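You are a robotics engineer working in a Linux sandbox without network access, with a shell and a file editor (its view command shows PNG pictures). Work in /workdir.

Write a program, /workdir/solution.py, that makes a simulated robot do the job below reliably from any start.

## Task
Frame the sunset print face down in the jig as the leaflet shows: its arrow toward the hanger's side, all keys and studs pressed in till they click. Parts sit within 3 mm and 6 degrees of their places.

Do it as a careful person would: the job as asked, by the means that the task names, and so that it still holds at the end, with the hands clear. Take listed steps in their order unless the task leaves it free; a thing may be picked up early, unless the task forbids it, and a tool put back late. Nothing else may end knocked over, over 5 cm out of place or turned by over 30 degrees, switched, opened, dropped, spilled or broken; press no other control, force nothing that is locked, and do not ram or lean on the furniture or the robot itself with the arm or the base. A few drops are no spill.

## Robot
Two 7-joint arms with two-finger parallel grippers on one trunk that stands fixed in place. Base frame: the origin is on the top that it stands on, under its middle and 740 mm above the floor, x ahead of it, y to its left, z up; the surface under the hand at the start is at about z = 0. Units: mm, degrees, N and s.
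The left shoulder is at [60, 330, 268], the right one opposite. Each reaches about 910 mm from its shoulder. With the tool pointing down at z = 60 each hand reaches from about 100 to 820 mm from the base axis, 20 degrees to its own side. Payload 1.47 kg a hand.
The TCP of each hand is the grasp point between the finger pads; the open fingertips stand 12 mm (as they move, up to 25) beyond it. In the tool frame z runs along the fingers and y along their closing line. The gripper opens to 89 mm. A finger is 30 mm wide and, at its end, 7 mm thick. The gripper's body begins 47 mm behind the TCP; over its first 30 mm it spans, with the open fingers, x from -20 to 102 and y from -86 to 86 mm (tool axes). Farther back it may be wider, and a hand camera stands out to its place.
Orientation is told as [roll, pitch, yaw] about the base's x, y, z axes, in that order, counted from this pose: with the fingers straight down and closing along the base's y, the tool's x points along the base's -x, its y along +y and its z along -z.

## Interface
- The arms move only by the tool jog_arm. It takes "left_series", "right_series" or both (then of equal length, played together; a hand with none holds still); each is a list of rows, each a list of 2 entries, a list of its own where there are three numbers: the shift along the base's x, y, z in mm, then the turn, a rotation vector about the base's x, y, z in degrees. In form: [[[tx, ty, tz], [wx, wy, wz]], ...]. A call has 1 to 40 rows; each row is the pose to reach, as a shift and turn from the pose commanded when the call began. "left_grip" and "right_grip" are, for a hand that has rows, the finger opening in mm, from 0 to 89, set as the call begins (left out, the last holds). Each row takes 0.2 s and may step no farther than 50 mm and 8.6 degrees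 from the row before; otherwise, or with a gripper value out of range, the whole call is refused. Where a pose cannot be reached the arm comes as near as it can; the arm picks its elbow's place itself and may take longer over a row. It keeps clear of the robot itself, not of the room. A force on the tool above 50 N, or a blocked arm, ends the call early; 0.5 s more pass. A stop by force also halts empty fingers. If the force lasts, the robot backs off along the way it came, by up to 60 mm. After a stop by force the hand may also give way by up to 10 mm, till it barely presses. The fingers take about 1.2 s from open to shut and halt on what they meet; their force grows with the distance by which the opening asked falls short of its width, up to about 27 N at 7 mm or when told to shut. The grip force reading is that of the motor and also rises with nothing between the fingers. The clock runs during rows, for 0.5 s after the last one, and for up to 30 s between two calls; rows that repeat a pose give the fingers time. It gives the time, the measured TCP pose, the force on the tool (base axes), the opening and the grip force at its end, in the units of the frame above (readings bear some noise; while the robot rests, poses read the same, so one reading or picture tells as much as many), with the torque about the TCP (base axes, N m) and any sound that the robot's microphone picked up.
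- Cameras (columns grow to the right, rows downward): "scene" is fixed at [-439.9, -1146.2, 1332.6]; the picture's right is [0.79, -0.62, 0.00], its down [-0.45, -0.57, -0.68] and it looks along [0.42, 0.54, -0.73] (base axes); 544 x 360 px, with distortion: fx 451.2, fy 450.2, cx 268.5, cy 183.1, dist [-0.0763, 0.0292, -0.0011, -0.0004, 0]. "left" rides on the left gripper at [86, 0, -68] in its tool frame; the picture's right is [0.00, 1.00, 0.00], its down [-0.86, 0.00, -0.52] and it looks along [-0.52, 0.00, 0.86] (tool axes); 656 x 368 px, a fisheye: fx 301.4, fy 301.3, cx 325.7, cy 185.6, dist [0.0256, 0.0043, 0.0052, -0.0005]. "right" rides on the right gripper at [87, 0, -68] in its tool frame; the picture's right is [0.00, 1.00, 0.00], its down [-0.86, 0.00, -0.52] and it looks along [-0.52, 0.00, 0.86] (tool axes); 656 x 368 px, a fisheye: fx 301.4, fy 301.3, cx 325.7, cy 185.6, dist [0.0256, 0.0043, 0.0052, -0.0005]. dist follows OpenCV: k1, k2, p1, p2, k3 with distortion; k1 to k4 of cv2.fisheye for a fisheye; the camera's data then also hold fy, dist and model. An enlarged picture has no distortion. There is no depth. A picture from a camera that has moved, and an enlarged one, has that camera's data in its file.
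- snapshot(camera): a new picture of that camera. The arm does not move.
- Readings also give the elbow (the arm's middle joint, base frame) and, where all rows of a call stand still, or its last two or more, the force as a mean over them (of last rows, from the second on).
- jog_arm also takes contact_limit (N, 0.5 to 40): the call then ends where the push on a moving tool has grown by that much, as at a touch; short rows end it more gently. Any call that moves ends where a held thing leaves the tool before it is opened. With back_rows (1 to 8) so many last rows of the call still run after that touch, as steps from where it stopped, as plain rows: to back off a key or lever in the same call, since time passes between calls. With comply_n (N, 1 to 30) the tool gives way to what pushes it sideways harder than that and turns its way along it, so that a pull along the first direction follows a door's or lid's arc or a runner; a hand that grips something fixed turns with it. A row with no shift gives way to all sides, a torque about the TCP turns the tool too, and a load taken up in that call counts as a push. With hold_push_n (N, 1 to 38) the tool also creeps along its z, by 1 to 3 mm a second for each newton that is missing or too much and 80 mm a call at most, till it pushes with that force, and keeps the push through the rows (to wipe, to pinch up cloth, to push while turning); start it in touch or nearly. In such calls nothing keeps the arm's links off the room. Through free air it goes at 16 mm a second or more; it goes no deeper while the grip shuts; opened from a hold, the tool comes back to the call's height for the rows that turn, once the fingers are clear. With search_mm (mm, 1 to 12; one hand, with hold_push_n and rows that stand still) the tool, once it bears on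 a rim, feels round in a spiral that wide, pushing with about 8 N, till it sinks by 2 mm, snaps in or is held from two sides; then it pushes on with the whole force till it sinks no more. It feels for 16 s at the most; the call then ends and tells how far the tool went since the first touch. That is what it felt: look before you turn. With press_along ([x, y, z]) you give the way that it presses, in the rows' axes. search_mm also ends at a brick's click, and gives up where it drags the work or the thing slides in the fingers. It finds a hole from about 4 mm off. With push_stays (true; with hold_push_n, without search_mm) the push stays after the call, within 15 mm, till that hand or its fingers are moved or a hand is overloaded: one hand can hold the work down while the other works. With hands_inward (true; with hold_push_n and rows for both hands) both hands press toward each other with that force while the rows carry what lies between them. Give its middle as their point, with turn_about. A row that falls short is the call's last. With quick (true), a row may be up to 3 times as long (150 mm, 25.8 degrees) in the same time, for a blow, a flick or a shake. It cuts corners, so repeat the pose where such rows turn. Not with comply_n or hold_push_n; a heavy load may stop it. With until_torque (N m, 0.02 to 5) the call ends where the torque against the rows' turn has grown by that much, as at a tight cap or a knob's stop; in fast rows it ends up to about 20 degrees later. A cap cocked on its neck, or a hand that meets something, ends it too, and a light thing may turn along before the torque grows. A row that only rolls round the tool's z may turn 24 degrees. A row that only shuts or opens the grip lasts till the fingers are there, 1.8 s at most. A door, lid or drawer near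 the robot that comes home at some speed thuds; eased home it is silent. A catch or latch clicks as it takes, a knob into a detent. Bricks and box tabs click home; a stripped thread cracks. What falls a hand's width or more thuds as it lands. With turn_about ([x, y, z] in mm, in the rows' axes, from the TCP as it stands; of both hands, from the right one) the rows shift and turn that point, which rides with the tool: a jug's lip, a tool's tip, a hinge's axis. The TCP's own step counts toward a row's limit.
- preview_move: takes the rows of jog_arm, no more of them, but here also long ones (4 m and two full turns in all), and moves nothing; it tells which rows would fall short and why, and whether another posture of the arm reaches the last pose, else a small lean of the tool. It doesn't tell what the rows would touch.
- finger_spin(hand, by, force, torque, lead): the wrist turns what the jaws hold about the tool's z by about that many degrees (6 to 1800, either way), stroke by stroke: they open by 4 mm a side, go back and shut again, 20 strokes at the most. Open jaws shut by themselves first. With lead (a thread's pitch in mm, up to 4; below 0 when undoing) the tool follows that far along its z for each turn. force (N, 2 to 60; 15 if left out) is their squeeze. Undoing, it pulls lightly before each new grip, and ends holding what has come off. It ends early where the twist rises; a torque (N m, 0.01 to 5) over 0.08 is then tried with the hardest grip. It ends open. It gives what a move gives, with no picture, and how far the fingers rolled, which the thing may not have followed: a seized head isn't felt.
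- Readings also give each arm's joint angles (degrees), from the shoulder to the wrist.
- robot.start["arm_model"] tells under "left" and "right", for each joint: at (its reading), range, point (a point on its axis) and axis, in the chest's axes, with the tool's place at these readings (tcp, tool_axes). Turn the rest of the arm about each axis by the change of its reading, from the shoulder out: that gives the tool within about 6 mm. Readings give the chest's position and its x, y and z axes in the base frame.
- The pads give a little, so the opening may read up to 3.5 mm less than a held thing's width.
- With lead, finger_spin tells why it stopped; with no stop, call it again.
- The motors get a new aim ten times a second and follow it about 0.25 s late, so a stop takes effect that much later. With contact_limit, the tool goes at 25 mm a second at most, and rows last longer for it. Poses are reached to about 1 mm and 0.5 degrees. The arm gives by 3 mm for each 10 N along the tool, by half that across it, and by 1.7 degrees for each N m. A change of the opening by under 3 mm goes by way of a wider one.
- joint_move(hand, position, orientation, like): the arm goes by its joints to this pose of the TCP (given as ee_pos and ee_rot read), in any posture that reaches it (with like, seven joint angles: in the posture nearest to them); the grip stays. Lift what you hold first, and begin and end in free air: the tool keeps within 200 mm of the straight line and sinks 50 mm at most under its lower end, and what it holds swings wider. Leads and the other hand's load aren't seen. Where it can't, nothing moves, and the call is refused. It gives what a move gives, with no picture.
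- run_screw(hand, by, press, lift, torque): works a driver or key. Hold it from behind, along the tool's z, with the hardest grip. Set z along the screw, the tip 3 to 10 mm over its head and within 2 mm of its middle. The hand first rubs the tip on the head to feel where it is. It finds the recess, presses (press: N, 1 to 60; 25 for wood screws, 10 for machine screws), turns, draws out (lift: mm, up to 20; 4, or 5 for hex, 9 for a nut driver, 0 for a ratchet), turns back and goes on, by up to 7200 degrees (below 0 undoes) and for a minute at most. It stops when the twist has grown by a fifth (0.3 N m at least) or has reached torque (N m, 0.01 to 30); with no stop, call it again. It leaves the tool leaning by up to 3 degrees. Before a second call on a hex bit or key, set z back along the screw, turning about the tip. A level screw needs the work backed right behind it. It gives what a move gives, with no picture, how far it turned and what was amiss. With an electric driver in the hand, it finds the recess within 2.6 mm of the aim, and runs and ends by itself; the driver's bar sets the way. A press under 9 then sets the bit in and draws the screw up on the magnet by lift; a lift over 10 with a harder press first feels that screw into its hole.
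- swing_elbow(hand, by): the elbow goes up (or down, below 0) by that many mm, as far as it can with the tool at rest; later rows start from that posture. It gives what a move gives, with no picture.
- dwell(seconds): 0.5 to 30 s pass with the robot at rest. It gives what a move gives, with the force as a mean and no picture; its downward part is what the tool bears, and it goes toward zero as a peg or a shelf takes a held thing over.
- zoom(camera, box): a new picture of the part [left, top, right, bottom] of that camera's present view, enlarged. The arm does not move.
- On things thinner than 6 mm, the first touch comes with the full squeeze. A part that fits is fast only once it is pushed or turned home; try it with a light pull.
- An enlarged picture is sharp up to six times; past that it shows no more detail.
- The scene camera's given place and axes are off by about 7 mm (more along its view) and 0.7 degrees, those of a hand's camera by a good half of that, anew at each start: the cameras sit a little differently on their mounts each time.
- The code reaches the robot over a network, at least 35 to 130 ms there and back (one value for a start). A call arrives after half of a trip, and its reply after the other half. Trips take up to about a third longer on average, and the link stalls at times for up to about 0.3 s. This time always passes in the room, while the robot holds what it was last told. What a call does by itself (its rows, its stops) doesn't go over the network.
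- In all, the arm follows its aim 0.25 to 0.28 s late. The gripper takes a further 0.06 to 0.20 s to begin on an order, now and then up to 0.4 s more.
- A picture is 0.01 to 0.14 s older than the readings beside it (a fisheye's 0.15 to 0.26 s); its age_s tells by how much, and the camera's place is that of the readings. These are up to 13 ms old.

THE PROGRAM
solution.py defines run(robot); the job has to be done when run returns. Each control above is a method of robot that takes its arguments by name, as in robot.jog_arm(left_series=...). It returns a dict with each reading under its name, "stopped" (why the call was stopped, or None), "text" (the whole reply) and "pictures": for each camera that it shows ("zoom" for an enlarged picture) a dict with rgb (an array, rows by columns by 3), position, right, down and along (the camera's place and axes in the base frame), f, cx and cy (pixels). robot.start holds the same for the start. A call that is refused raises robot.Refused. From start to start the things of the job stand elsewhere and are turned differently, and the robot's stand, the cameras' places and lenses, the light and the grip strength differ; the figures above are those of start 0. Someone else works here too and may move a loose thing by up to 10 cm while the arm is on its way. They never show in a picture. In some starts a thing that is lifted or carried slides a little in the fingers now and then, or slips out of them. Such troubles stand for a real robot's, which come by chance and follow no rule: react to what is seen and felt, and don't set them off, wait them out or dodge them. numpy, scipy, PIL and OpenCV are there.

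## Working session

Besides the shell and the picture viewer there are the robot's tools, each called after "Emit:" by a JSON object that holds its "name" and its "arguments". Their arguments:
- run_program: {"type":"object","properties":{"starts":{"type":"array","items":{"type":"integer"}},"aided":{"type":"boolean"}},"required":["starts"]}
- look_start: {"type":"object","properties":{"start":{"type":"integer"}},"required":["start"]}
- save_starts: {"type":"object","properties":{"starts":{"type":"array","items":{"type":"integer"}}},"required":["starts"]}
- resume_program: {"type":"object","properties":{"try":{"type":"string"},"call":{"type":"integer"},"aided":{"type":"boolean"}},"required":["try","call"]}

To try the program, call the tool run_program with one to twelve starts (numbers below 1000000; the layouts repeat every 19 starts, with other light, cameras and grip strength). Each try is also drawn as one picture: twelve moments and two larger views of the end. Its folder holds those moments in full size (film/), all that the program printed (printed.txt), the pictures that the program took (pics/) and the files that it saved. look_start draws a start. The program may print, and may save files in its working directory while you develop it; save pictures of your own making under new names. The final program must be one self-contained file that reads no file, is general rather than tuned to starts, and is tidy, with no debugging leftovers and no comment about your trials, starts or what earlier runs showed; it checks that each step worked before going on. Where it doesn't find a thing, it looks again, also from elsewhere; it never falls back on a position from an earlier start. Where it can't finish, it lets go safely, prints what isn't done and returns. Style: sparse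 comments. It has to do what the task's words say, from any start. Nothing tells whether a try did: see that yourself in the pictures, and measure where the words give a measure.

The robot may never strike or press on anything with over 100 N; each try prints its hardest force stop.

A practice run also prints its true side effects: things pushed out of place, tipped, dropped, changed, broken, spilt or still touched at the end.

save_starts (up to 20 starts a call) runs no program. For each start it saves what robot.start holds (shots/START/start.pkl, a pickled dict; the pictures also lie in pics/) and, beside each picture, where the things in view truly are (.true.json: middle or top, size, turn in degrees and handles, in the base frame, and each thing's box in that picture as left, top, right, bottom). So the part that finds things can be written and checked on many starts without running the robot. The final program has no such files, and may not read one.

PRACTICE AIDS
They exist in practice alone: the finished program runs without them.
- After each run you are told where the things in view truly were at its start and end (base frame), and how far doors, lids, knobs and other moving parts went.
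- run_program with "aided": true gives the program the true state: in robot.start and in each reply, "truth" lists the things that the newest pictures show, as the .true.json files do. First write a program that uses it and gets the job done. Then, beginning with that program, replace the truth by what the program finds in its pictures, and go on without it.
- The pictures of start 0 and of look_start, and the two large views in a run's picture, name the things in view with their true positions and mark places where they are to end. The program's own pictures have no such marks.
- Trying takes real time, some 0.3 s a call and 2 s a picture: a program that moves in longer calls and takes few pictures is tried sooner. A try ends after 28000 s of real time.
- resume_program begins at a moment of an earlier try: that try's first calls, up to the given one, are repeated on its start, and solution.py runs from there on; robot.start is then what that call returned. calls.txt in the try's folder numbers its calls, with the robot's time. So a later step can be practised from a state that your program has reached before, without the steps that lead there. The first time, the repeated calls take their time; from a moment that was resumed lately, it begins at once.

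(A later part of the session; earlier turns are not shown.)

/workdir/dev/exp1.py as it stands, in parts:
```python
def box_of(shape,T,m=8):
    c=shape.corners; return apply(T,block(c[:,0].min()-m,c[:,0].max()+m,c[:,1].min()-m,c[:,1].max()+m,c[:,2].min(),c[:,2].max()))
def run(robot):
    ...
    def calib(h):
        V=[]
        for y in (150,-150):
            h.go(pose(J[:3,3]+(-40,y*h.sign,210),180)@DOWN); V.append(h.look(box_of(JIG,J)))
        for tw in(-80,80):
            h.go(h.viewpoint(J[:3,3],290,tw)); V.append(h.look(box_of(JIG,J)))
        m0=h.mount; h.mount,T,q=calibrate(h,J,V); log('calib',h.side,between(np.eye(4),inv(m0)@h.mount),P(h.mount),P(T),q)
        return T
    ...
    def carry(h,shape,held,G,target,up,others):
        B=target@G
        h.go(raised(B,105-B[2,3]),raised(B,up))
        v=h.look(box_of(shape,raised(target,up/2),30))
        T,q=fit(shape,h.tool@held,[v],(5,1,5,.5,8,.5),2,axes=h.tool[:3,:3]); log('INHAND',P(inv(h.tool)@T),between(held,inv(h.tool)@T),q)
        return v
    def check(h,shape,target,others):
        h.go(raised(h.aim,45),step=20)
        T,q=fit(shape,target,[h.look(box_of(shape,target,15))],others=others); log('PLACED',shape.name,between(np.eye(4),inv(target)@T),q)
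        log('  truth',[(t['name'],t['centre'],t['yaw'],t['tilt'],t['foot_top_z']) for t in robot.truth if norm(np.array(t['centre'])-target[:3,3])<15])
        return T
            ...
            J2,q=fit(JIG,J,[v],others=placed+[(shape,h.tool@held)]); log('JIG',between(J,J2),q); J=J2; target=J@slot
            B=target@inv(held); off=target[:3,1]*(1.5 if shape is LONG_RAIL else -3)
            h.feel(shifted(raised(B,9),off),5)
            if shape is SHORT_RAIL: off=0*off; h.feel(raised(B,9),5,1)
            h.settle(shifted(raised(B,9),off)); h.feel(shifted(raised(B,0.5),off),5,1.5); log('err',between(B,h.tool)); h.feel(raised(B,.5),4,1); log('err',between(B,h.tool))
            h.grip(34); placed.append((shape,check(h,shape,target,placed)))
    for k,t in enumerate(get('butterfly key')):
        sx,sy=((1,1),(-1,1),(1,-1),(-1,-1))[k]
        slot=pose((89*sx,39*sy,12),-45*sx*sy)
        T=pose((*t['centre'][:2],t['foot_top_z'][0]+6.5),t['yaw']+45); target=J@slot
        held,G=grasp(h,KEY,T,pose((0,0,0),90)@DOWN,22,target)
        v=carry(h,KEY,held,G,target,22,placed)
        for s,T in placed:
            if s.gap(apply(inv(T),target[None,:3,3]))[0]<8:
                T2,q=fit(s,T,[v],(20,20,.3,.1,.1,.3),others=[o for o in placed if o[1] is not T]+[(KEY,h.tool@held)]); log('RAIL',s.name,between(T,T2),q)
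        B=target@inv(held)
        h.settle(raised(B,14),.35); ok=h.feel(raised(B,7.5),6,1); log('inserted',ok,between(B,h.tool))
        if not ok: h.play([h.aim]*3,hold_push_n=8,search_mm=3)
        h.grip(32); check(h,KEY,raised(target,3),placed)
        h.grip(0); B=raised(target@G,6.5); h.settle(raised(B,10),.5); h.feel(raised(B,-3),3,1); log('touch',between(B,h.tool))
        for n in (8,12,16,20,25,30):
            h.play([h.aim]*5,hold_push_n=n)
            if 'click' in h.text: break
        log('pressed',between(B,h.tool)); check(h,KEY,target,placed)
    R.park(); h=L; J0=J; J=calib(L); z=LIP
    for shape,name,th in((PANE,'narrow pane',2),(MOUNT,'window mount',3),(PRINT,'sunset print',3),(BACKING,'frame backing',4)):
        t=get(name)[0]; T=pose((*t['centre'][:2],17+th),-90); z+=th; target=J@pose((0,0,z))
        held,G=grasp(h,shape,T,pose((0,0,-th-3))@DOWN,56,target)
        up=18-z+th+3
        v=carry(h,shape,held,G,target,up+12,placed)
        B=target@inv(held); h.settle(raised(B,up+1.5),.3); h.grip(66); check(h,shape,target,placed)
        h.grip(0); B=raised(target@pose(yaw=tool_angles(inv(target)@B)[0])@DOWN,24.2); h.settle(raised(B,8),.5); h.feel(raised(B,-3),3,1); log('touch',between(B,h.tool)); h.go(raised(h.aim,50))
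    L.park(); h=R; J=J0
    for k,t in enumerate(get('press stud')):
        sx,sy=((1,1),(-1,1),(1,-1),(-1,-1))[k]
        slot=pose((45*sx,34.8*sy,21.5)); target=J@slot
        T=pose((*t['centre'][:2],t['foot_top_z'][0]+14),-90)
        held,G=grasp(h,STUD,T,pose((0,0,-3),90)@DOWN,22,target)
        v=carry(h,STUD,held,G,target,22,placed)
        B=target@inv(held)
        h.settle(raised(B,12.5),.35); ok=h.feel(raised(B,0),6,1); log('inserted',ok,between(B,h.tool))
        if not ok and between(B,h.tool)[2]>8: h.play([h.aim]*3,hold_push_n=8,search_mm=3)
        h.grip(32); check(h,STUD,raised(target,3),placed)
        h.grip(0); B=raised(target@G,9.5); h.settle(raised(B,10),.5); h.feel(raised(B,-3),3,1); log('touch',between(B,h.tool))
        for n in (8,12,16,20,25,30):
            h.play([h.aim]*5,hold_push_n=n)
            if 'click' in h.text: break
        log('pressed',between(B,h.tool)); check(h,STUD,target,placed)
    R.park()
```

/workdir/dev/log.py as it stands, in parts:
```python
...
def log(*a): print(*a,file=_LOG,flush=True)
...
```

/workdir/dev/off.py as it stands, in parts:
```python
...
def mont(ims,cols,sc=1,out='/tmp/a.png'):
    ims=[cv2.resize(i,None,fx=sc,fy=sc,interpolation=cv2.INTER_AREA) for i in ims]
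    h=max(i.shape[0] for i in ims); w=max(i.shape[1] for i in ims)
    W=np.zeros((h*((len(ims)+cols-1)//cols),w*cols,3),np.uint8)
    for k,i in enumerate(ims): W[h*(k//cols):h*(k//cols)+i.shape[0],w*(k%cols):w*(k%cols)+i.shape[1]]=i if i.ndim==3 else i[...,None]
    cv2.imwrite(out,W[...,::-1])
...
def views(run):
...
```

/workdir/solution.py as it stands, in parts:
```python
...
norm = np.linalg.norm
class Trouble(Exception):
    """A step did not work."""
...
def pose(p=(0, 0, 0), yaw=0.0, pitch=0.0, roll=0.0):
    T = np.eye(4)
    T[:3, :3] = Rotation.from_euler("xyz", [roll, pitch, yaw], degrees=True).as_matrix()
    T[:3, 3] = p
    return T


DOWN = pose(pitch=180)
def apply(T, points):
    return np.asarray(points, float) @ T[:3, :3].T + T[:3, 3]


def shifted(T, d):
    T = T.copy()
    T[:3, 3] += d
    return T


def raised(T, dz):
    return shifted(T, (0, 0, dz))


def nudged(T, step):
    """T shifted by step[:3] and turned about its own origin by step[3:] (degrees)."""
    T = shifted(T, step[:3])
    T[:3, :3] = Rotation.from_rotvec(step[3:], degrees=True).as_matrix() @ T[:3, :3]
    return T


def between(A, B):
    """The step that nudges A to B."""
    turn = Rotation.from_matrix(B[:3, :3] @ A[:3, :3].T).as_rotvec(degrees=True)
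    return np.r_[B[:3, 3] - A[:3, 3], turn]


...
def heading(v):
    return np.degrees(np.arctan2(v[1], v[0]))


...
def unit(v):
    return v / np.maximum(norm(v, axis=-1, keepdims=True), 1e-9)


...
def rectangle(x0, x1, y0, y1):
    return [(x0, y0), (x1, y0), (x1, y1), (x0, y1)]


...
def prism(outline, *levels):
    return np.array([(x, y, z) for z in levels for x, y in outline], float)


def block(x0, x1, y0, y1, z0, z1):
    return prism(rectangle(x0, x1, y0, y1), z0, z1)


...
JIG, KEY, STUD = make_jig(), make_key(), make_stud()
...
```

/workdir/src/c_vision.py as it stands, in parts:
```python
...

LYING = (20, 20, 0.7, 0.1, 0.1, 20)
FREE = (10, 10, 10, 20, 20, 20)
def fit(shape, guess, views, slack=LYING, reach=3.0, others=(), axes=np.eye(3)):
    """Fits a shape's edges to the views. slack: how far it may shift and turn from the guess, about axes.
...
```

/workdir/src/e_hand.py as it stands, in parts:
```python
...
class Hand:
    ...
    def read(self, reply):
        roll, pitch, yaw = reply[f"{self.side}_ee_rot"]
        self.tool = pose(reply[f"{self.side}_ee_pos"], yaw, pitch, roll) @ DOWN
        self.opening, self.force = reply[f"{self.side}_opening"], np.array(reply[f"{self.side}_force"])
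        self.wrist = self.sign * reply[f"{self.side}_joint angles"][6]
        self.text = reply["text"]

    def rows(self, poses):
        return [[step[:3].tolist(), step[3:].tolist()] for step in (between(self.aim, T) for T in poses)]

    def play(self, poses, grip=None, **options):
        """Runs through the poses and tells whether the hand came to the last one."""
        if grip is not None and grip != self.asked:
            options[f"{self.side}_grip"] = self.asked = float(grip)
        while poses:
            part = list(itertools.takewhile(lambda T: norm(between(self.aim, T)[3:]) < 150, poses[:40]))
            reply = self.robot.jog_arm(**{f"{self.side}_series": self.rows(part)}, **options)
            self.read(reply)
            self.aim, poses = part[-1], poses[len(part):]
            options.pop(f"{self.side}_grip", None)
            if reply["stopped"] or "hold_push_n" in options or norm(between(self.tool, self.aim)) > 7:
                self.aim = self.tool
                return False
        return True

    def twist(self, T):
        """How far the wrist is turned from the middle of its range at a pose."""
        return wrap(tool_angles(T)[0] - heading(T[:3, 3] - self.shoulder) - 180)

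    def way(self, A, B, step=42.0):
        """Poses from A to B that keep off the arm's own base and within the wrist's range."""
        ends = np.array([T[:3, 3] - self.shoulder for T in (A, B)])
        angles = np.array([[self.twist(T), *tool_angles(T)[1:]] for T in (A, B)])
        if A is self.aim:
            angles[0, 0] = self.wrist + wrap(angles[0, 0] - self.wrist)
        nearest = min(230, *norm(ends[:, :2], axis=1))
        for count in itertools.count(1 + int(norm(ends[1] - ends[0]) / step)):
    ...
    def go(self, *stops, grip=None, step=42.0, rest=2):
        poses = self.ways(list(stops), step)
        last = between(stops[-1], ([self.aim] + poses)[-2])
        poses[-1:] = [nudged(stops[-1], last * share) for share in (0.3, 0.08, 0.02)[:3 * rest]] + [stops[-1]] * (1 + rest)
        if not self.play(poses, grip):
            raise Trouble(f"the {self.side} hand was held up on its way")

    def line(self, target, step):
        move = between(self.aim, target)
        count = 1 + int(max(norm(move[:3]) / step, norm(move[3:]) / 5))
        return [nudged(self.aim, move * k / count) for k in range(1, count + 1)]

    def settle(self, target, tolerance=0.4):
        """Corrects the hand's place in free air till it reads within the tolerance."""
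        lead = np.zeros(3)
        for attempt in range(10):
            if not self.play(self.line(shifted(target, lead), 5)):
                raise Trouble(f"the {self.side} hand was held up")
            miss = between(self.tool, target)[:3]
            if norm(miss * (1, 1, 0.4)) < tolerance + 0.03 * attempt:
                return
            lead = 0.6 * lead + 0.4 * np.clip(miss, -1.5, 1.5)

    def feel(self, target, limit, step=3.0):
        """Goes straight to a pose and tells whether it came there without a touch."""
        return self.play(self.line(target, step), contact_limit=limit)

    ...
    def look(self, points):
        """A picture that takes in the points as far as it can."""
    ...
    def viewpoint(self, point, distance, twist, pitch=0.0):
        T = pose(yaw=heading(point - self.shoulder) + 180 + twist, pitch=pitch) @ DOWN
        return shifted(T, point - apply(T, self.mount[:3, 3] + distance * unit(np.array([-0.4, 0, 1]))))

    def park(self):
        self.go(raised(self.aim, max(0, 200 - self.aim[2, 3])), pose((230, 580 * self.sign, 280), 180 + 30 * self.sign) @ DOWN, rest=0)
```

```bash
cd /workdir; sed -n '/^FIT key/,$p' runs/012_start54/log.txt | tr -s ' ' | cut -c1-330; grep -A1 PLACED runs/012_start35/log.txt | tr -s ' '| cut -c1-150; grep "^JIG" runs/012_start54/log.txt;  grep  PLACED runs/012_start54/log.txt
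```

```text
FIT key [177.22 -44.76 15.15 -73.14 0. -0.01] [-0.78 -0.76 -0.35 -0. 0.01 -0.14] 0.99038464
 #120 t176 r n1 d[ -0.8 -0.8 -33.3] -> [176.8,-44.5,53.4] [-0.1,0.2,-162.6] F[-0.4,-0.5,0.8] M[-0.04,0.01,-0.01] o38.1 g0.1 
 #121 t178 r n5 d[ 0. 0. -12.] {'contact_limit': 5} -> [177.0,-44.4,40.4] [-0.2,0.3,-162.6] F[0.8,0.0,-0.2] M[0.01,0.01,-0.01] o38.1 g0.0 
 #122 t179 r n1 d[0. 0. 0.] -> [177.0,-44.4,40.7] [-0.2,0.3,-162.6] F[0.7,-0.2,0.0] M[0.0,0.02,0.0] o38.1 g0.0 
 #123 t180 r n1 d[0. 0. 0.] {'right_grip': 0.0} -> [177.0,-44.4,40.6] [-0.2,0.3,-162.6] F[-0.4,-0.1,-0.5] M[0.03,0.02,0.04] o22.1 g22.5 
 #124 t181 r n2 d[0. 0. 0.] -> [177.0,-44.4,40.6] [-0.2,0.3,-162.6] F[0.2,-0.5,0.0] M[0.04,-0.01,-0.02] o22.1 g23.2 
 #125 zoom v25 
GRIPPED 22.1 [-1.21 -0.36 -0.48 0. -0. 0.89] 0.95238096 [ -1.29 0.48 25.92 89.65 0.19 179.69]
 #126 t183 r n3 d[ 0. 0. 60.] -> [176.0,-45.9,99.6] [-0.2,0.3,-162.7] F[1.1,0.3,-0.2] M[0.04,0.01,-0.02] o22.1 g23.4 
 #127 t186 r n16 d[273.7 71. -20.2] -> [450.7,25.1,81.0] [-0.2,0.1,135.4] F[-0.6,0.2,0.3] M[-0.01,0.02,-0.02] o22.1 g23.3 
 #128 zoom v26 
INHAND [ -2.51 0.27 27.38 89.65 0.19 -178.73] [-1.22 -0.21 1.46 0.01 1.58 -0.01] 0.9370777
RAIL long rail [ 0.13 0.66 -0.06 0.01 0.03 -0.03] 0.70266926
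RAIL short rail [-0.38 0.87 -0.04 -0.02 -0. -0.08] 0.7298147
 #129 t188 r n2 d[ 1.1 -0.5 -7.3] -> [452.5,25.7,74.2] [-0.5,0.6,134.9] F[0.0,-0.5,-0.1] M[0.02,0.01,-0.01] o22.1 g22.5 
 #130 t189 r n1 d[-0.2 -0. -0.5] -> [452.3,24.9,74.2] [-0.5,0.6,134.8] F[0.0,-0.3,0.4] M[0.0,0.01,0.02] o22.1 g23.3 
 #131 t189 r n1 d[-0. 0.3 -0.3] -> [452.1,25.2,72.8] [-0.4,0.6,134.9] F[1.1,0.6,0.0] M[0.01,-0.01,0.02] o22.1 g22.9 
 #132 t190 r n1 d[0.1 0.1 0.4] -> [452.1,25.2,73.0] [-0.4,0.6,134.9] F[0.3,0.6,-1.1] M[0.0,-0.01,0.03] o22.1 g23.0 
 #133 t191 r n1 d[0. 0. 0.1] -> [452.1,25.2,72.9] [-0.4,0.6,134.9] F[0.1,-0.3,0.3] M[-0.04,0.0,0.04] o22.1 g22.5 
 #134 t193 r n7 d[ 0.2 -0.4 -6.2] {'contact_limit': 6} -> [453.5,25.7,70.3] [-0.4,0.6,134.8] F[-0.2,-0.5,1.0] M[-0.05,-0.01,0.0] o22.1 g22.5 stopped in row 7 (right hand): touch
inserted False [ 1.52 0.05 11.4 -0.07 -0.35 0.18]
 #135 t200 r n3 d[0. 0. 0.] {'hold_push_n': 8,'search_mm': 3} -> [450.3,25.0,64.1] [-0.5,-0.4,134.9] F[0.0,0.9,1.3] M[-0.01,0.01,0.0] o22.1 g22.9 the right tool went since the first touch: [-2.8,-0.7,-5.9] | stopped in row 3 (right hand): it sank and bears again,or is held from two sides; the commanded pose is now the measured o
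 #136 t202 r n1 d[0. 0. 0.] {'right_grip': 32.0} -> [450.3,25.0,64.1] [-0.5,-0.4,134.9] F[-0.5,0.0,0.3] M[-0.01,-0.02,0.02] o31.9 g0.1 
 #137 t204 r n8 d[ 0. 0. 45.] -> [450.3,25.0,108.5] [-0.5,-0.4,134.9] F[-0.3,0.0,-0.5] M[0.01,0.02,0.03] o31.9 g0.0 
 #138 zoom v27 
PLACED key [ 0.52 0.45 -0.1 -0.01 -0. -0.52] 0.98930776
 truth [('butterfly key', [451.0, 26.0, 36.0], 179.0, 0, [29.0, 42.0])]
 #139 t206 r n1 d[0. 0. 0.] {'right_grip': 0.0} -> [450.3,24.9,108.4] [-0.5,-0.4,134.9] F[0.4,1.2,0.0] M[0.01,0.01,-0.01] o0.1 g18.4 
 #140 t208 r n7 d[ 0.6 1.2 -34.4] -> [451.5,25.9,74.3] [0.0,-0.2,134.9] F[-0.4,-0.2,-1.7] M[-0.01,-0.01,0.0] o0.1 g18.0 
 #141 t208 r n1 d[-0.2 0.1 0.1] -> [451.4,26.0,74.7] [0.0,-0.2,134.9] F[-0.2,0.3,0.4] M[0.02,-0.02,0.01] o0.1 g18.3 
 #142 t209 r n1 d[-0.1 0. -0.1] -> [451.4,26.0,74.6] [0.0,-0.2,134.9] F[0.1,0.0,0.0] M[-0.03,0.02,-0.04] o0.1 g18.2 
 #143 t212 r n14 d[ 0.3 -0.2 -13.1] {'contact_limit': 3} -> [451.1,26.2,65.6] [0.0,-0.2,134.9] F[-0.1,0.0,-0.6] M[-0.05,0.01,-0.02] o0.1 g18.0 heard: snap | stopped in row 12 (right hand): touch
touch [ 0.2 0. 0.93 0.13 0.14 -0.06]
 #144 t214 r n5 d[0. 0. 0.] {'hold_push_n': 8} -> [451.8,26.7,65.1] [-0.2,-0.1,135.0] F[-2.9,-0.7,8.4] M[-0.03,0.09,0.05] o0.1 g17.1 
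 #145 t216 r n5 d[0. 0. 0.] {'hold_push_n': 12} -> [452.1,27.1,65.0] [-0.2,-0.1,134.9] F[-3.3,-2.8,12.6] M[-0.12,0.08,0.01] o0.1 g17.0 
 #146 t217 r n5 d[0. 0. 0.] {'hold_push_n': 16} -> [452.2,27.4,64.8] [-0.4,-0.1,135.0] F[-3.3,-3.4,16.0] M[-0.11,0.14,0.03] o0.1 g17.8 
 #147 t219 r n5 d[0. 0. 0.] {'hold_push_n': 20} -> [452.4,27.7,64.7] [-0.3,-0.1,134.9] F[-5.1,-6.4,18.8] M[-0.14,0.14,0.03] o0.1 g16.9 
 #148 t221 r n5 d[0. 0. 0.] {'hold_push_n': 25} -> [452.5,27.8,64.6] [-0.3,-0.1,135.0] F[-8.3,-7.2,25.9] M[-0.17,0.21,0.03] o0.1 g17.4 
 #149 t222 r n5 d[0. 0. 0.] {'hold_push_n': 30} -> [452.7,27.9,64.5] [-0.4,-0.1,135.0] F[-8.4,-8.0,28.3] M[-0.16,0.23,-0.01] o0.1 g16.8 
pressed [ 1.8 1.7 -0.17 0.35 -0.21 0.04]
 #150 t224 r n8 d[ 0. 0. 45.] -> [451.3,26.3,93.1] [0.0,-0.2,134.9] F[0.8,0.5,0.2] M[0.01,0.0,0.02] o0.1 g18.0 
PLACED long rail [-0.65 0.64 0.69 0.01 0.01 0.05] 0.40917248
 truth []
--
PLACED long rail [-0.9 0.21 -0.5 -0.02 0.01 -0.13] 0.9823009
 truth [('long mitred rail', [451.0, 114.0, 30.0], 90.0, 0, [21.0, 39.0])]
--
PLACED short rail [-0.32 0.14 -0.45 -0. -0.01 -0.07] 0.95625
 truth [('short mitred rail', [412.0, 26.0, 30.0], 0.0, 0, [21.0, 39.0])]
JIG [ 0.13  0.07  0.    0.   -0.    0.03] 1.0
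JIG [-0.37 -0.41  0.13  0.    0.   -0.04] 0.9528302
JIG [ 0.29  0.37 -0.1   0.01  0.   -0.01] 0.9354839
JIG [-0.14  0.31 -0.05 -0.01 -0.    0.  ] 0.8947368
PLACED long rail [ 0.03 -0.03 -0.27 -0.02  0.02 -0.05] 0.95926964
PLACED long rail [-0.01 -0.02 -0.81 -0.03  0.01  0.08] 0.9814324
PLACED short rail [ 0.19 -0.42 -0.54 -0.   -0.02 -0.25] 0.98275864
PLACED short rail [ 0.4  -0.11 -0.26 -0.   -0.02 -0.08] 0.9407609
PLACED key [ 0.52  0.45 -0.1  -0.01 -0.   -0.52] 0.98930776
```

```bash
cd /workdir && sed -n '/^GRIPPED/,/^flip/p' runs/012_start35/log.txt | head -24 | tr -s ' ' | cut -c1-200; grep calib runs/012*/log.txt | tr -s ' '
```

```text
GRIPPED 25.8 [ 0.29 -0.24 0.1 -0.01 0.01 0.05] 0.48798445 [ -0.07 0.1 25.32 -179.92 -0.12 179.98]
 #25 t45 r n3 d[ 0. 0. 60.] -> [268.5,113.8,103.1] [0.0,-0.2,-89.5] F[-0.6,-0.3,-1.0] M[-0.04,0.02,0.01] o25.8 g27.6 
 #26 t48 r n9 d[101.3 0.6 -21.4] -> [371.1,115.6,80.9] [0.0,-0.2,-90.1] F[-0.3,0.0,0.7] M[-0.05,0.02,-0.02] o25.8 g27.7 
 #27 zoom v7 
INHAND [ 0.21 0.02 25.32 -179.89 -0.17 179.69] [ 0.27 -0.07 0. 0.3 0.05 0.03] 0.6068326
JIG [ 0.24 -0.31 -0.01 -0.01 0. -0.03] 0.989011
 #28 t50 r n6 d[ 1.6 -0.2 -16.4] {'contact_limit': 5} -> [371.4,115.2,64.3] [0.0,-0.3,-90.0] F[-0.8,0.5,-1.0] M[-0.04,0.02,0.0] o25.8 g28.0 
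 #29 t50 r n1 d[0. 0. 0.] -> [371.5,115.2,64.5] [0.0,-0.2,-90.1] F[-0.5,-0.1,-1.2] M[-0.04,0.0,-0.01] o25.8 g27.6 
 #30 t52 r n6 d[ 0. 0. -8.5] {'contact_limit': 5} -> [372.3,116.0,58.1] [0.1,0.6,-90.0] F[0.9,0.9,2.3] M[0.39,0.02,0.04] o25.8 g27.5 
err [ 2.02 1.03 2.79 0.72 -0.08 -0.03]
 #31 t53 r n2 d[-1.5 0. 0. ] {'contact_limit': 4} -> [371.5,115.6,57.5] [0.1,0.5,-90.3] F[0.9,0.3,3.1] M[0.31,-0.02,-0.09] o25.8 g28.2 
err [ 1.22 0.63 2.19 0.62 -0.09 -0.33]
 #32 t54 r n1 d[0. 0. 0.] {'right_grip': 34.0} -> [369.7,115.0,55.5] [-0.1,-0.2,-89.8] F[-0.3,0.1,0.9] M[-0.01,-0.02,-0.01] o33.8 g0.0 
 #33 t56 r n8 d[ 0. 0. 45.] -> [370.0,115.3,100.3] [-0.1,-0.2,-89.8] F[0.1,-0.3,0.2] M[0.0,0.0,-0.01] o33.8 g0.1 
 #34 zoom v8 
PLACED long rail [-0.65 0.64 0.69 0.01 0.01 0.05] 0.40917248
 truth []
 #35 t59 r n11 d[-165.6 3.7 67.3] {'right_grip': 89.0} -> [204.6,119.0,168.2] [-0.1,0.0,-108.4] F[0.3,-0.7,0.1] M[-0.01,0.01,0.02] o88.8 g0.0 
 #36 zoom v9 
flip [np.float32(0.9955556), np.float32(0.41353354)]
GRIPPED 26.1 [ 0.19 0.08 0.35 0.04 -0. 0.03] 0.9227799 [ -0.21 0.09 24.44 -179.96 0.12 179.96]
 #45 t70 r n3 d[ 0. 0. 60.] -> [205.7,115.6,103.4] [-0.1,0.2,-90.0] F[0.4,-0.7,-1.4] M[0.0,0.01,-0.01] o26.1 g27.9 
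 #46 t74 r n19 d[196.9 0.1 2.3] -> [402.0,114.6,103.5] [0.2,0.2,126.6] F[-0.1,-0.6,-0.2] M[-0.04,0.0,-0.01] o26.1 g27.3 
 #47 t77 r n11 d[ 51.8 0. -23.7] -> [454.1,115.1,80.7] [0.0,-0.1,90.2] F[-0.3,0.0,-0.5] M[-0.03,0.0,-0.02] o26.1 g27.4 
runs/012_start26/log.txt:calib right [-5.54 1.13 -0.9 -0.02 0.09 0.35] [ 85.49 -4.74 -70.05 90.23 0.25 -31.16] [412.14 115.02 21. -89.98 0. 0. ] 0.9741258741258741
runs/012_start35/log.txt:calib right [ 3.61 1.42 6.41 -0.12 -0.13 0.13] [ 82.68 3.32 -63.45 90.13 -0.01 -31.27] [411.94 115.13 21. -90.01 0. 0. ] 0.9803508771929824
runs/012_start54/log.txt:calib right [ 1.45 -4.49 0.16 0.04 -0.11 -0.27] [ 91.35 1.56 -66.44 89.91 -0.23 -31.14] [412.04 114.89 21. -90.03 -0. 0. ] 0.966410076976907
runs/012_start7/log.txt:calib right [ 2.67 -1.97 10.48 -0.07 0.13 -0.1 ] [ 83.37 1.98 -58.31 89.82 0.07 -31.19] [411.98 114.87 21. -89.96 -0. 0. ] 0.9557584269662921
```

```bash
cd /workdir && sed -n '/^flip/,/^GRIPPED/p' runs/012_start35/log.txt | head -12 | tr -s ' ' | cut -c1-160; cat > /tmp/t.py <<'EOF'
exec(open('/workdir/dev/off.py').read())
V=views('012_start35'); W=views('012_start54')
mont([V[i].raw for i in (4,5,6,8)]+[W[i].raw for i in (24,25,26,27)],4,0.7)
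EOF
python /tmp/t.py
```

```text
flip [np.float32(0.96444446), np.float32(0.332324)]
 #17 t38 r n11 d[ -0.3 -4.1 -80.9] {'right_grip': 42.0} -> [270.2,114.6,87.5] [-0.1,-0.2,-90.0] F[-0.1,-0.5,0.3] M[-0.03,-0.01,-0.02] o41.9 g0.2 
 #18 zoom v5 
FIT long rail [268.81 114.53 17.38 -89.72 0.03 -0. ] [-1.1 -0.33 -0.11 0. -0. 0.25] 0.19390766
 #19 t39 r n1 d[ -1.1 -0.3 -33.1] -> [268.7,114.2,55.3] [0.0,-0.2,-89.5] F[0.3,0.3,0.7] M[0.03,0.01,-0.03] o41.9 g0.1 
 #20 t40 r n5 d[ 0. 0. -12.] {'contact_limit': 5} -> [269.1,114.7,43.0] [0.0,-0.1,-89.5] F[0.0,-0.2,1.0] M[-0.02,-0.01,-0.01] o41.9 g0.0 
 #21 t41 r n1 d[0. 0. 0.] -> [269.1,114.3,42.8] [0.0,-0.1,-89.5] F[-0.6,0.2,0.0] M[-0.02,-0.03,-0.02] o41.9 g0.1 
 #22 t43 r n1 d[0. 0. 0.] {'right_grip': 0.0} -> [269.0,114.4,42.8] [0.0,-0.1,-89.5] F[0.2,0.1,0.1] M[-0.04,0.01,-0.01] o25.8 g27.7 
 #23 t44 r n2 d[0. 0. 0.] -> [269.0,114.4,42.8] [0.0,-0.1,-89.6] F[0.0,-0.1,-0.7] M[0.05,-0.01,0.0] o25.8 g27.4 
 #24 zoom v6 
GRIPPED 25.8 [ 0.29 -0.24 0.1 -0.01 0.01 0.05] 0.48798445 [ -0.07 0.1 25.32 -179.92 -0.12 179.98]
flip [np.float32(0.9955556), np.float32(0.41353354)]
```

View /tmp/a.png

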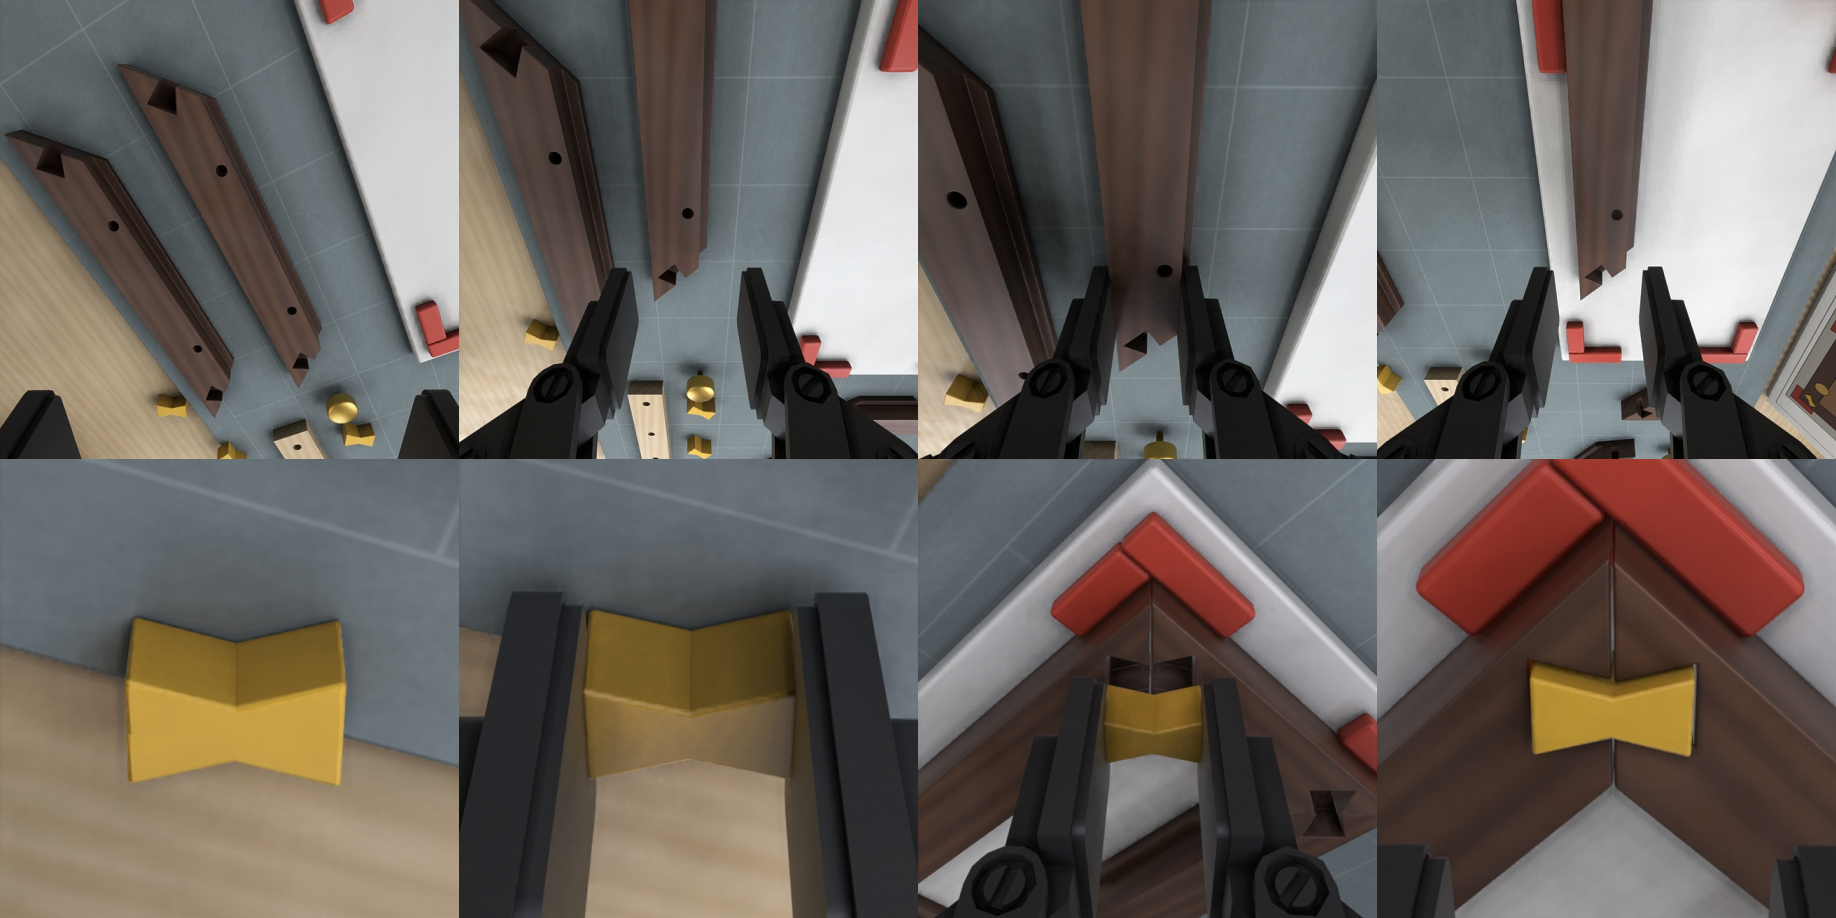

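```bash
cd /workdir && python - <<'EOF'
s=open('src/e_hand.py').read()
a=s.index('    def play('); b=s.index('    def twist(')
s=s[:a]+'''    def play(self, poses, grip=None, **options):
        """Runs through the poses and tells whether the hand came to the last one."""
        if grip is not None and grip != self.asked:
            options[f"{self.side}_grip"] = self.asked = float(grip)
        while poses:
            part = list(itertools.takewhile(lambda T: norm(between(self.aim, T)[3:]) < 150, poses[:40]))
            reply = self.robot.jog_arm(**{f"{self.side}_series": self.rows(part)}, **options)
            self.read(reply)
            move = between(self.aim, part[-1])[:3]
            self.aim, poses = part[-1], poses[len(part):]
            options.pop(f"{self.side}_grip", None)
            miss = between(self.aim, self.tool)
            if "row's line" in self.text:
                self.aim = shifted(self.aim, unit(move) * (unit(move) @ miss[:3]))
                return False
            if reply["stopped"] or norm(miss) > 7:
                self.aim = self.tool
                return False
        return True

    def learn(self, gain):
        """Takes part of what the resting hand is off by as a lasting offset of its aim."""
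        miss = between(self.aim, self.tool)
        self.aim = nudged(self.aim, np.r_[gain * miss[:3], (norm(miss[3:]) > 0.55) * 0.7 * miss[3:]])

'''+s[b:]
a=s.index('    def settle('); b=s.index('    def feel(')
s=s[:a]+'''    def settle(self, target, tolerance=0.4):
        """Corrects the hand's place in free air till it reads within the tolerance."""
        for attempt in range(12):
            if not self.play(self.line(target, 5)):
                raise Trouble(f"the {self.side} hand was held up")
            if norm(between(self.tool, target)[:3] * (1, 1, 0.4)) < tolerance + 0.025 * attempt:
                return
            self.learn(0.35)

    def push(self, force, **options):
        """Presses straight down."""
        self.play([self.aim] * 4, hold_push_n=force, **options)

'''+s[b:]
open('src/e_hand.py','w').write(s)
s=open('src/c_vision.py').read()
s=s.replace("LYING = (20, 20, 0.7, 0.1, 0.1, 20)","LYING = (20, 20, 0.05, 0.05, 0.05, 20)")
open('src/c_vision.py','w').write(s)
s=open('dev/exp1.py').read()
s=s.replace('''h.go(h.viewpoint(J[:3,3],290,tw)); V.append(h.look(box_of(JIG,J)))''','''c=min(apply(J,prism(rectangle(-92,92,-45,45),45)),key=lambda c:norm(c-h.shoulder-(200,0,0))); h.go(pose(c,heading(c-h.shoulder)+180+tw*1.1)@DOWN); V.append(h.look(box_of(JIG,J)))''')
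s=s.replace("        return T\n    def grasp","        h.go(pose(J[:3,3]+(0,0,70),180)@DOWN,grip=22); h.play([h.aim]*2); h.look(apply(h.tool,block(-20,20,-23,23,-15,28)))\n        return T\n    def grasp")
s=s.replace("pose((89*sx,39*sy,12)","pose((89*sx,39*sy,13.5)").replace("raised(B,14),.35","raised(B,12.5),.35").replace("h.feel(raised(B,7.5),6,1)","h.feel(raised(B,5.5),6,1)").replace("check(h,KEY,raised(target,3)","check(h,KEY,raised(target,1)")
s=s.replace("if not ok: h.play([h.aim]*3,hold_push_n=8,search_mm=3)","if between(B,h.tool)[2]>8.5: h.push(8,search_mm=3)").replace("if not ok and between(B,h.tool)[2]>8: h.play([h.aim]*3,hold_push_n=8,search_mm=3)","if between(B,h.tool)[2]>7: h.push(8,search_mm=3)")
s=s.replace('''        for n in (8,12,16,20,25,30):
            h.play([h.aim]*5,hold_push_n=n)
            if 'click' in h.text: break
''','''        for n in (5,8,12,20,30):
            if 'heard' in h.text: break
            h.feel(raised(B,-12),n,1)
''').replace("h.feel(raised(B,-3),3,1)","h.feel(raised(B,-3),2,.5)")
s=s.replace("log('INHAND',","log('INHAND',fit(shape,h.tool@held,[v],(.01,)*6,.5)[1],")
s=s.replace("    L.park(); h=R; J=J0","    L.park(); h=R; J=J0; R.go(pose((350,-100,200),180)@DOWN)").replace("    R.park(); h=L; J0=J; J=calib(L)","    R.park(); h=L; J0=J; J=calib(L); h.go(raised(h.aim,40))")
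open('dev/exp1.py','w').write(s)
EOF
cat src/[a-e]*.py dev/log.py dev/exp1.py > solution.py
```

```text
(no output)
```

Emit:
{"name": "run_program", "arguments": {"starts": [54,73,92], "aided": true}}

```text
start 54: the program crashed; ended at 467 s after 306 calls; force stops 0; side effects: none; picture: runs/013_start54/film.png
truly, at the start (base frame, mm): framing jig middle [412.0, 115.0, 19.0], turned -90.0 degrees; long mitred rail middle [272.0, 115.0, 18.0], turned -90.0 degrees; short mitred rail middle [442.0, -75.0, 18.0], turned 0.0 degrees; long mitred rail middle [207.0, 115.0, 18.0], turned -90.0 degrees; short mitred rail middle [361.0, -203.0, 18.0], turned 56.0 degrees; narrow pane middle [303.0, 365.0, 18.0], turned -90.0 degrees; window mount middle [479.0, 365.0, 18.0], turned -90.0 degrees; sunset print middle [215.0, 365.0, 19.0], turned -90.0 degrees; frame backing middle [391.0, 365.0, 20.0], turned -90.0 degrees; butterfly key middle [178.0, -44.0, 16.0], turned -118.0 degrees; butterfly key middle [277.0, -141.0, 16.0], turned -81.0 degrees; butterfly key middle [159.0, 19.0, 7.0], turned -72.0 degrees; butterfly key middle [278.0, -63.0, 16.0], turned 108.0 degrees; press stud middle [277.0, -23.0, 19.0], turned 5.0 degrees; press stud middle [504.0, -210.0, 19.0], turned -75.0 degrees; press stud middle [228.0, -291.0, 10.0], turned 113.0 degrees
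truly, at the end (base frame, mm): framing jig middle [412.0, 115.0, 19.0], turned -90.0 degrees; long mitred rail middle [373.0, 115.0, 30.0], turned -90.0 degrees; short mitred rail middle [412.0, 26.0, 30.0], turned 0.0 degrees; long mitred rail middle [452.0, 115.0, 30.0], turned 90.0 degrees; short mitred rail middle [412.0, 205.0, 30.0], turned 180.0 degrees; narrow pane middle [412.0, 115.0, 27.0], turned -90.0 degrees; window mount middle [412.0, 116.0, 30.0], turned -90.0 degrees; sunset print middle [215.0, 365.0, 19.0], turned -90.0 degrees; frame backing middle [391.0, 365.0, 20.0], turned -90.0 degrees; butterfly key middle [451.0, 26.0, 35.0], turned 180.0 degrees; butterfly key middle [451.0, 204.0, 35.0], turned -91.0 degrees; butterfly key middle [373.0, 26.0, 35.0], turned -90.0 degrees; butterfly key middle [373.0, 204.0, 35.0], turned 180.0 degrees; press stud middle [277.0, -23.0, 19.0], turned 5.0 degrees; press stud middle [504.0, -210.0, 19.0], turned -75.0 degrees; press stud middle [228.0, -291.0, 10.0], turned 113.0 degrees
Traceback (most recent call last):
  File "solution.py", line 854, in run
    held,G=grasp(h,shape,T,pose((0,0,-th-3))@DOWN,56,target)
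           ~~~~~^^^^^^^^^^^^^^^^^^^^^^^^^^^^^^^^^^^^^^^^^^^^
  File "solution.py", line 801, in grasp
    h.go(raised(T@G,12),rest=0); h.feel(T@G,5); h.settle(T@G,0.6)
    ~~~~^^^^^^^^^^^^^^^^^^^^^^^
  File "solution.py", line 702, in go
    raise Trouble(f"the {self.side} hand was held up on its way")
<run_path>.Trouble: the left hand was held up on its way

start 73: the program crashed; ended at 125 s after 85 calls; force stops 0; side effects: pf rail1 is still touched; picture: runs/013_start73/film.png
truly, at the start (base frame, mm): framing jig middle [412.0, 115.0, 19.0], turned -90.0 degrees; long mitred rail middle [272.0, 115.0, 18.0], turned -90.0 degrees; short mitred rail middle [442.0, -74.0, 18.0], turned 0.0 degrees; long mitred rail middle [207.0, 115.0, 18.0], turned -90.0 degrees; short mitred rail middle [361.0, -202.0, 18.0], turned 56.0 degrees; narrow pane middle [303.0, 365.0, 18.0], turned -90.0 degrees; window mount middle [479.0, 365.0, 18.0], turned -90.0 degrees; sunset print middle [215.0, 365.0, 19.0], turned -90.0 degrees; frame backing middle [391.0, 365.0, 20.0], turned -90.0 degrees; butterfly key middle [178.0, -44.0, 16.0], turned -118.0 degrees; butterfly key middle [277.0, -141.0, 16.0], turned -81.0 degrees; butterfly key middle [159.0, 19.0, 7.0], turned -72.0 degrees; butterfly key middle [278.0, -63.0, 16.0], turned 108.0 degrees; press stud middle [277.0, -23.0, 19.0], turned 5.0 degrees; press stud middle [504.0, -210.0, 19.0], turned -75.0 degrees; press stud middle [228.0, -291.0, 10.0], turned 113.0 degrees
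truly, at the end (base frame, mm): framing jig middle [412.0, 115.0, 19.0], turned -90.0 degrees; long mitred rail middle [373.0, 115.0, 30.0], turned -90.0 degrees; short mitred rail middle [414.0, 27.0, 48.0], turned 0.0 degrees; long mitred rail middle [451.0, 115.0, 30.0], turned 90.0 degrees; short mitred rail middle [361.0, -202.0, 18.0], turned 56.0 degrees; narrow pane middle [303.0, 365.0, 18.0], turned -90.0 degrees; window mount middle [479.0, 365.0, 18.0], turned -90.0 degrees; sunset print middle [215.0, 365.0, 19.0], turned -90.0 degrees; frame backing middle [391.0, 365.0, 20.0], turned -90.0 degrees; butterfly key middle [178.0, -44.0, 16.0], turned -118.0 degrees; butterfly key middle [277.0, -141.0, 16.0], turned -81.0 degrees; butterfly key middle [159.0, 19.0, 7.0], turned -72.0 degrees; butterfly key middle [278.0, -63.0, 16.0], turned 108.0 degrees; press stud middle [277.0, -23.0, 19.0], turned 5.0 degrees; press stud middle [504.0, -210.0, 19.0], turned -75.0 degrees; press stud middle [228.0, -291.0, 10.0], turned 113.0 degrees
Traceback (most recent call last):
  File "solution.py", line 831, in run
    h.settle(shifted(raised(B,9),off)); h.feel(shifted(raised(B,0.5),off),5,1.5); log('err',between(B,h.tool)); h.feel(raised(B,.5),4,1); log('err',between(B,h.tool))
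    ~~~~~~~~^^^^^^^^^^^^^^^^^^^^^^^^^^
  File "solution.py", line 713, in settle
    raise Trouble(f"the {self.side} hand was held up")
<run_path>.Trouble: the right hand was held up

start 92: the program crashed; ended at 460 s after 322 calls; force stops 1, the hardest at 50 N; side effects: none; picture: runs/013_start92/film.png
truly, at the start (base frame, mm): framing jig middle [412.0, 115.0, 19.0], turned -90.0 degrees; long mitred rail middle [272.0, 115.0, 18.0], turned -90.0 degrees; short mitred rail middle [442.0, -75.0, 18.0], turned 0.0 degrees; long mitred rail middle [207.0, 115.0, 18.0], turned -90.0 degrees; short mitred rail middle [361.0, -203.0, 18.0], turned 56.0 degrees; narrow pane middle [303.0, 365.0, 18.0], turned -90.0 degrees; window mount middle [479.0, 365.0, 18.0], turned -90.0 degrees; sunset print middle [215.0, 365.0, 19.0], turned -90.0 degrees; frame backing middle [391.0, 365.0, 20.0], turned -90.0 degrees; butterfly key middle [178.0, -44.0, 16.0], turned -118.0 degrees; butterfly key middle [277.0, -141.0, 16.0], turned -81.0 degrees; butterfly key middle [159.0, 19.0, 7.0], turned -72.0 degrees; butterfly key middle [278.0, -63.0, 16.0], turned 108.0 degrees; press stud middle [277.0, -23.0, 19.0], turned 5.0 degrees; press stud middle [504.0, -210.0, 19.0], turned -75.0 degrees; press stud middle [228.0, -291.0, 10.0], turned 113.0 degrees
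truly, at the end (base frame, mm): framing jig middle [412.0, 115.0, 19.0], turned -90.0 degrees; long mitred rail middle [372.0, 116.0, 30.0], turned -90.0 degrees; short mitred rail middle [412.0, 25.0, 30.0], turned 0.0 degrees; long mitred rail middle [452.0, 115.0, 30.0], turned 90.0 degrees; short mitred rail middle [412.0, 205.0, 30.0], turned 180.0 degrees; narrow pane middle [413.0, 115.0, 27.0], turned -90.0 degrees; window mount middle [413.0, 115.0, 30.0], turned -90.0 degrees; sunset print middle [215.0, 365.0, 19.0], turned -90.0 degrees; frame backing middle [391.0, 365.0, 20.0], turned -90.0 degrees; butterfly key middle [451.0, 26.0, 35.0], turned -180.0 degrees; butterfly key middle [451.0, 204.0, 35.0], turned -90.0 degrees; butterfly key middle [373.0, 27.0, 35.0], turned -91.0 degrees; butterfly key middle [373.0, 205.0, 35.0], turned -180.0 degrees; press stud middle [277.0, -23.0, 19.0], turned 5.0 degrees; press stud middle [504.0, -210.0, 19.0], turned -75.0 degrees; press stud middle [228.0, -291.0, 10.0], turned 113.0 degrees
Traceback (most recent call last):
  File "solution.py", line 854, in run
    held,G=grasp(h,shape,T,pose((0,0,-th-3))@DOWN,56,target)
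           ~~~~~^^^^^^^^^^^^^^^^^^^^^^^^^^^^^^^^^^^^^^^^^^^^
  File "solution.py", line 801, in grasp
    h.go(raised(T@G,12),rest=0); h.feel(T@G,5); h.settle(T@G,0.6)
    ~~~~^^^^^^^^^^^^^^^^^^^^^^^
  File "solution.py", line 702, in go
    raise Trouble(f"the {self.side} hand was held up on its way")
<run_path>.Trouble: the left hand was held up on its way
```

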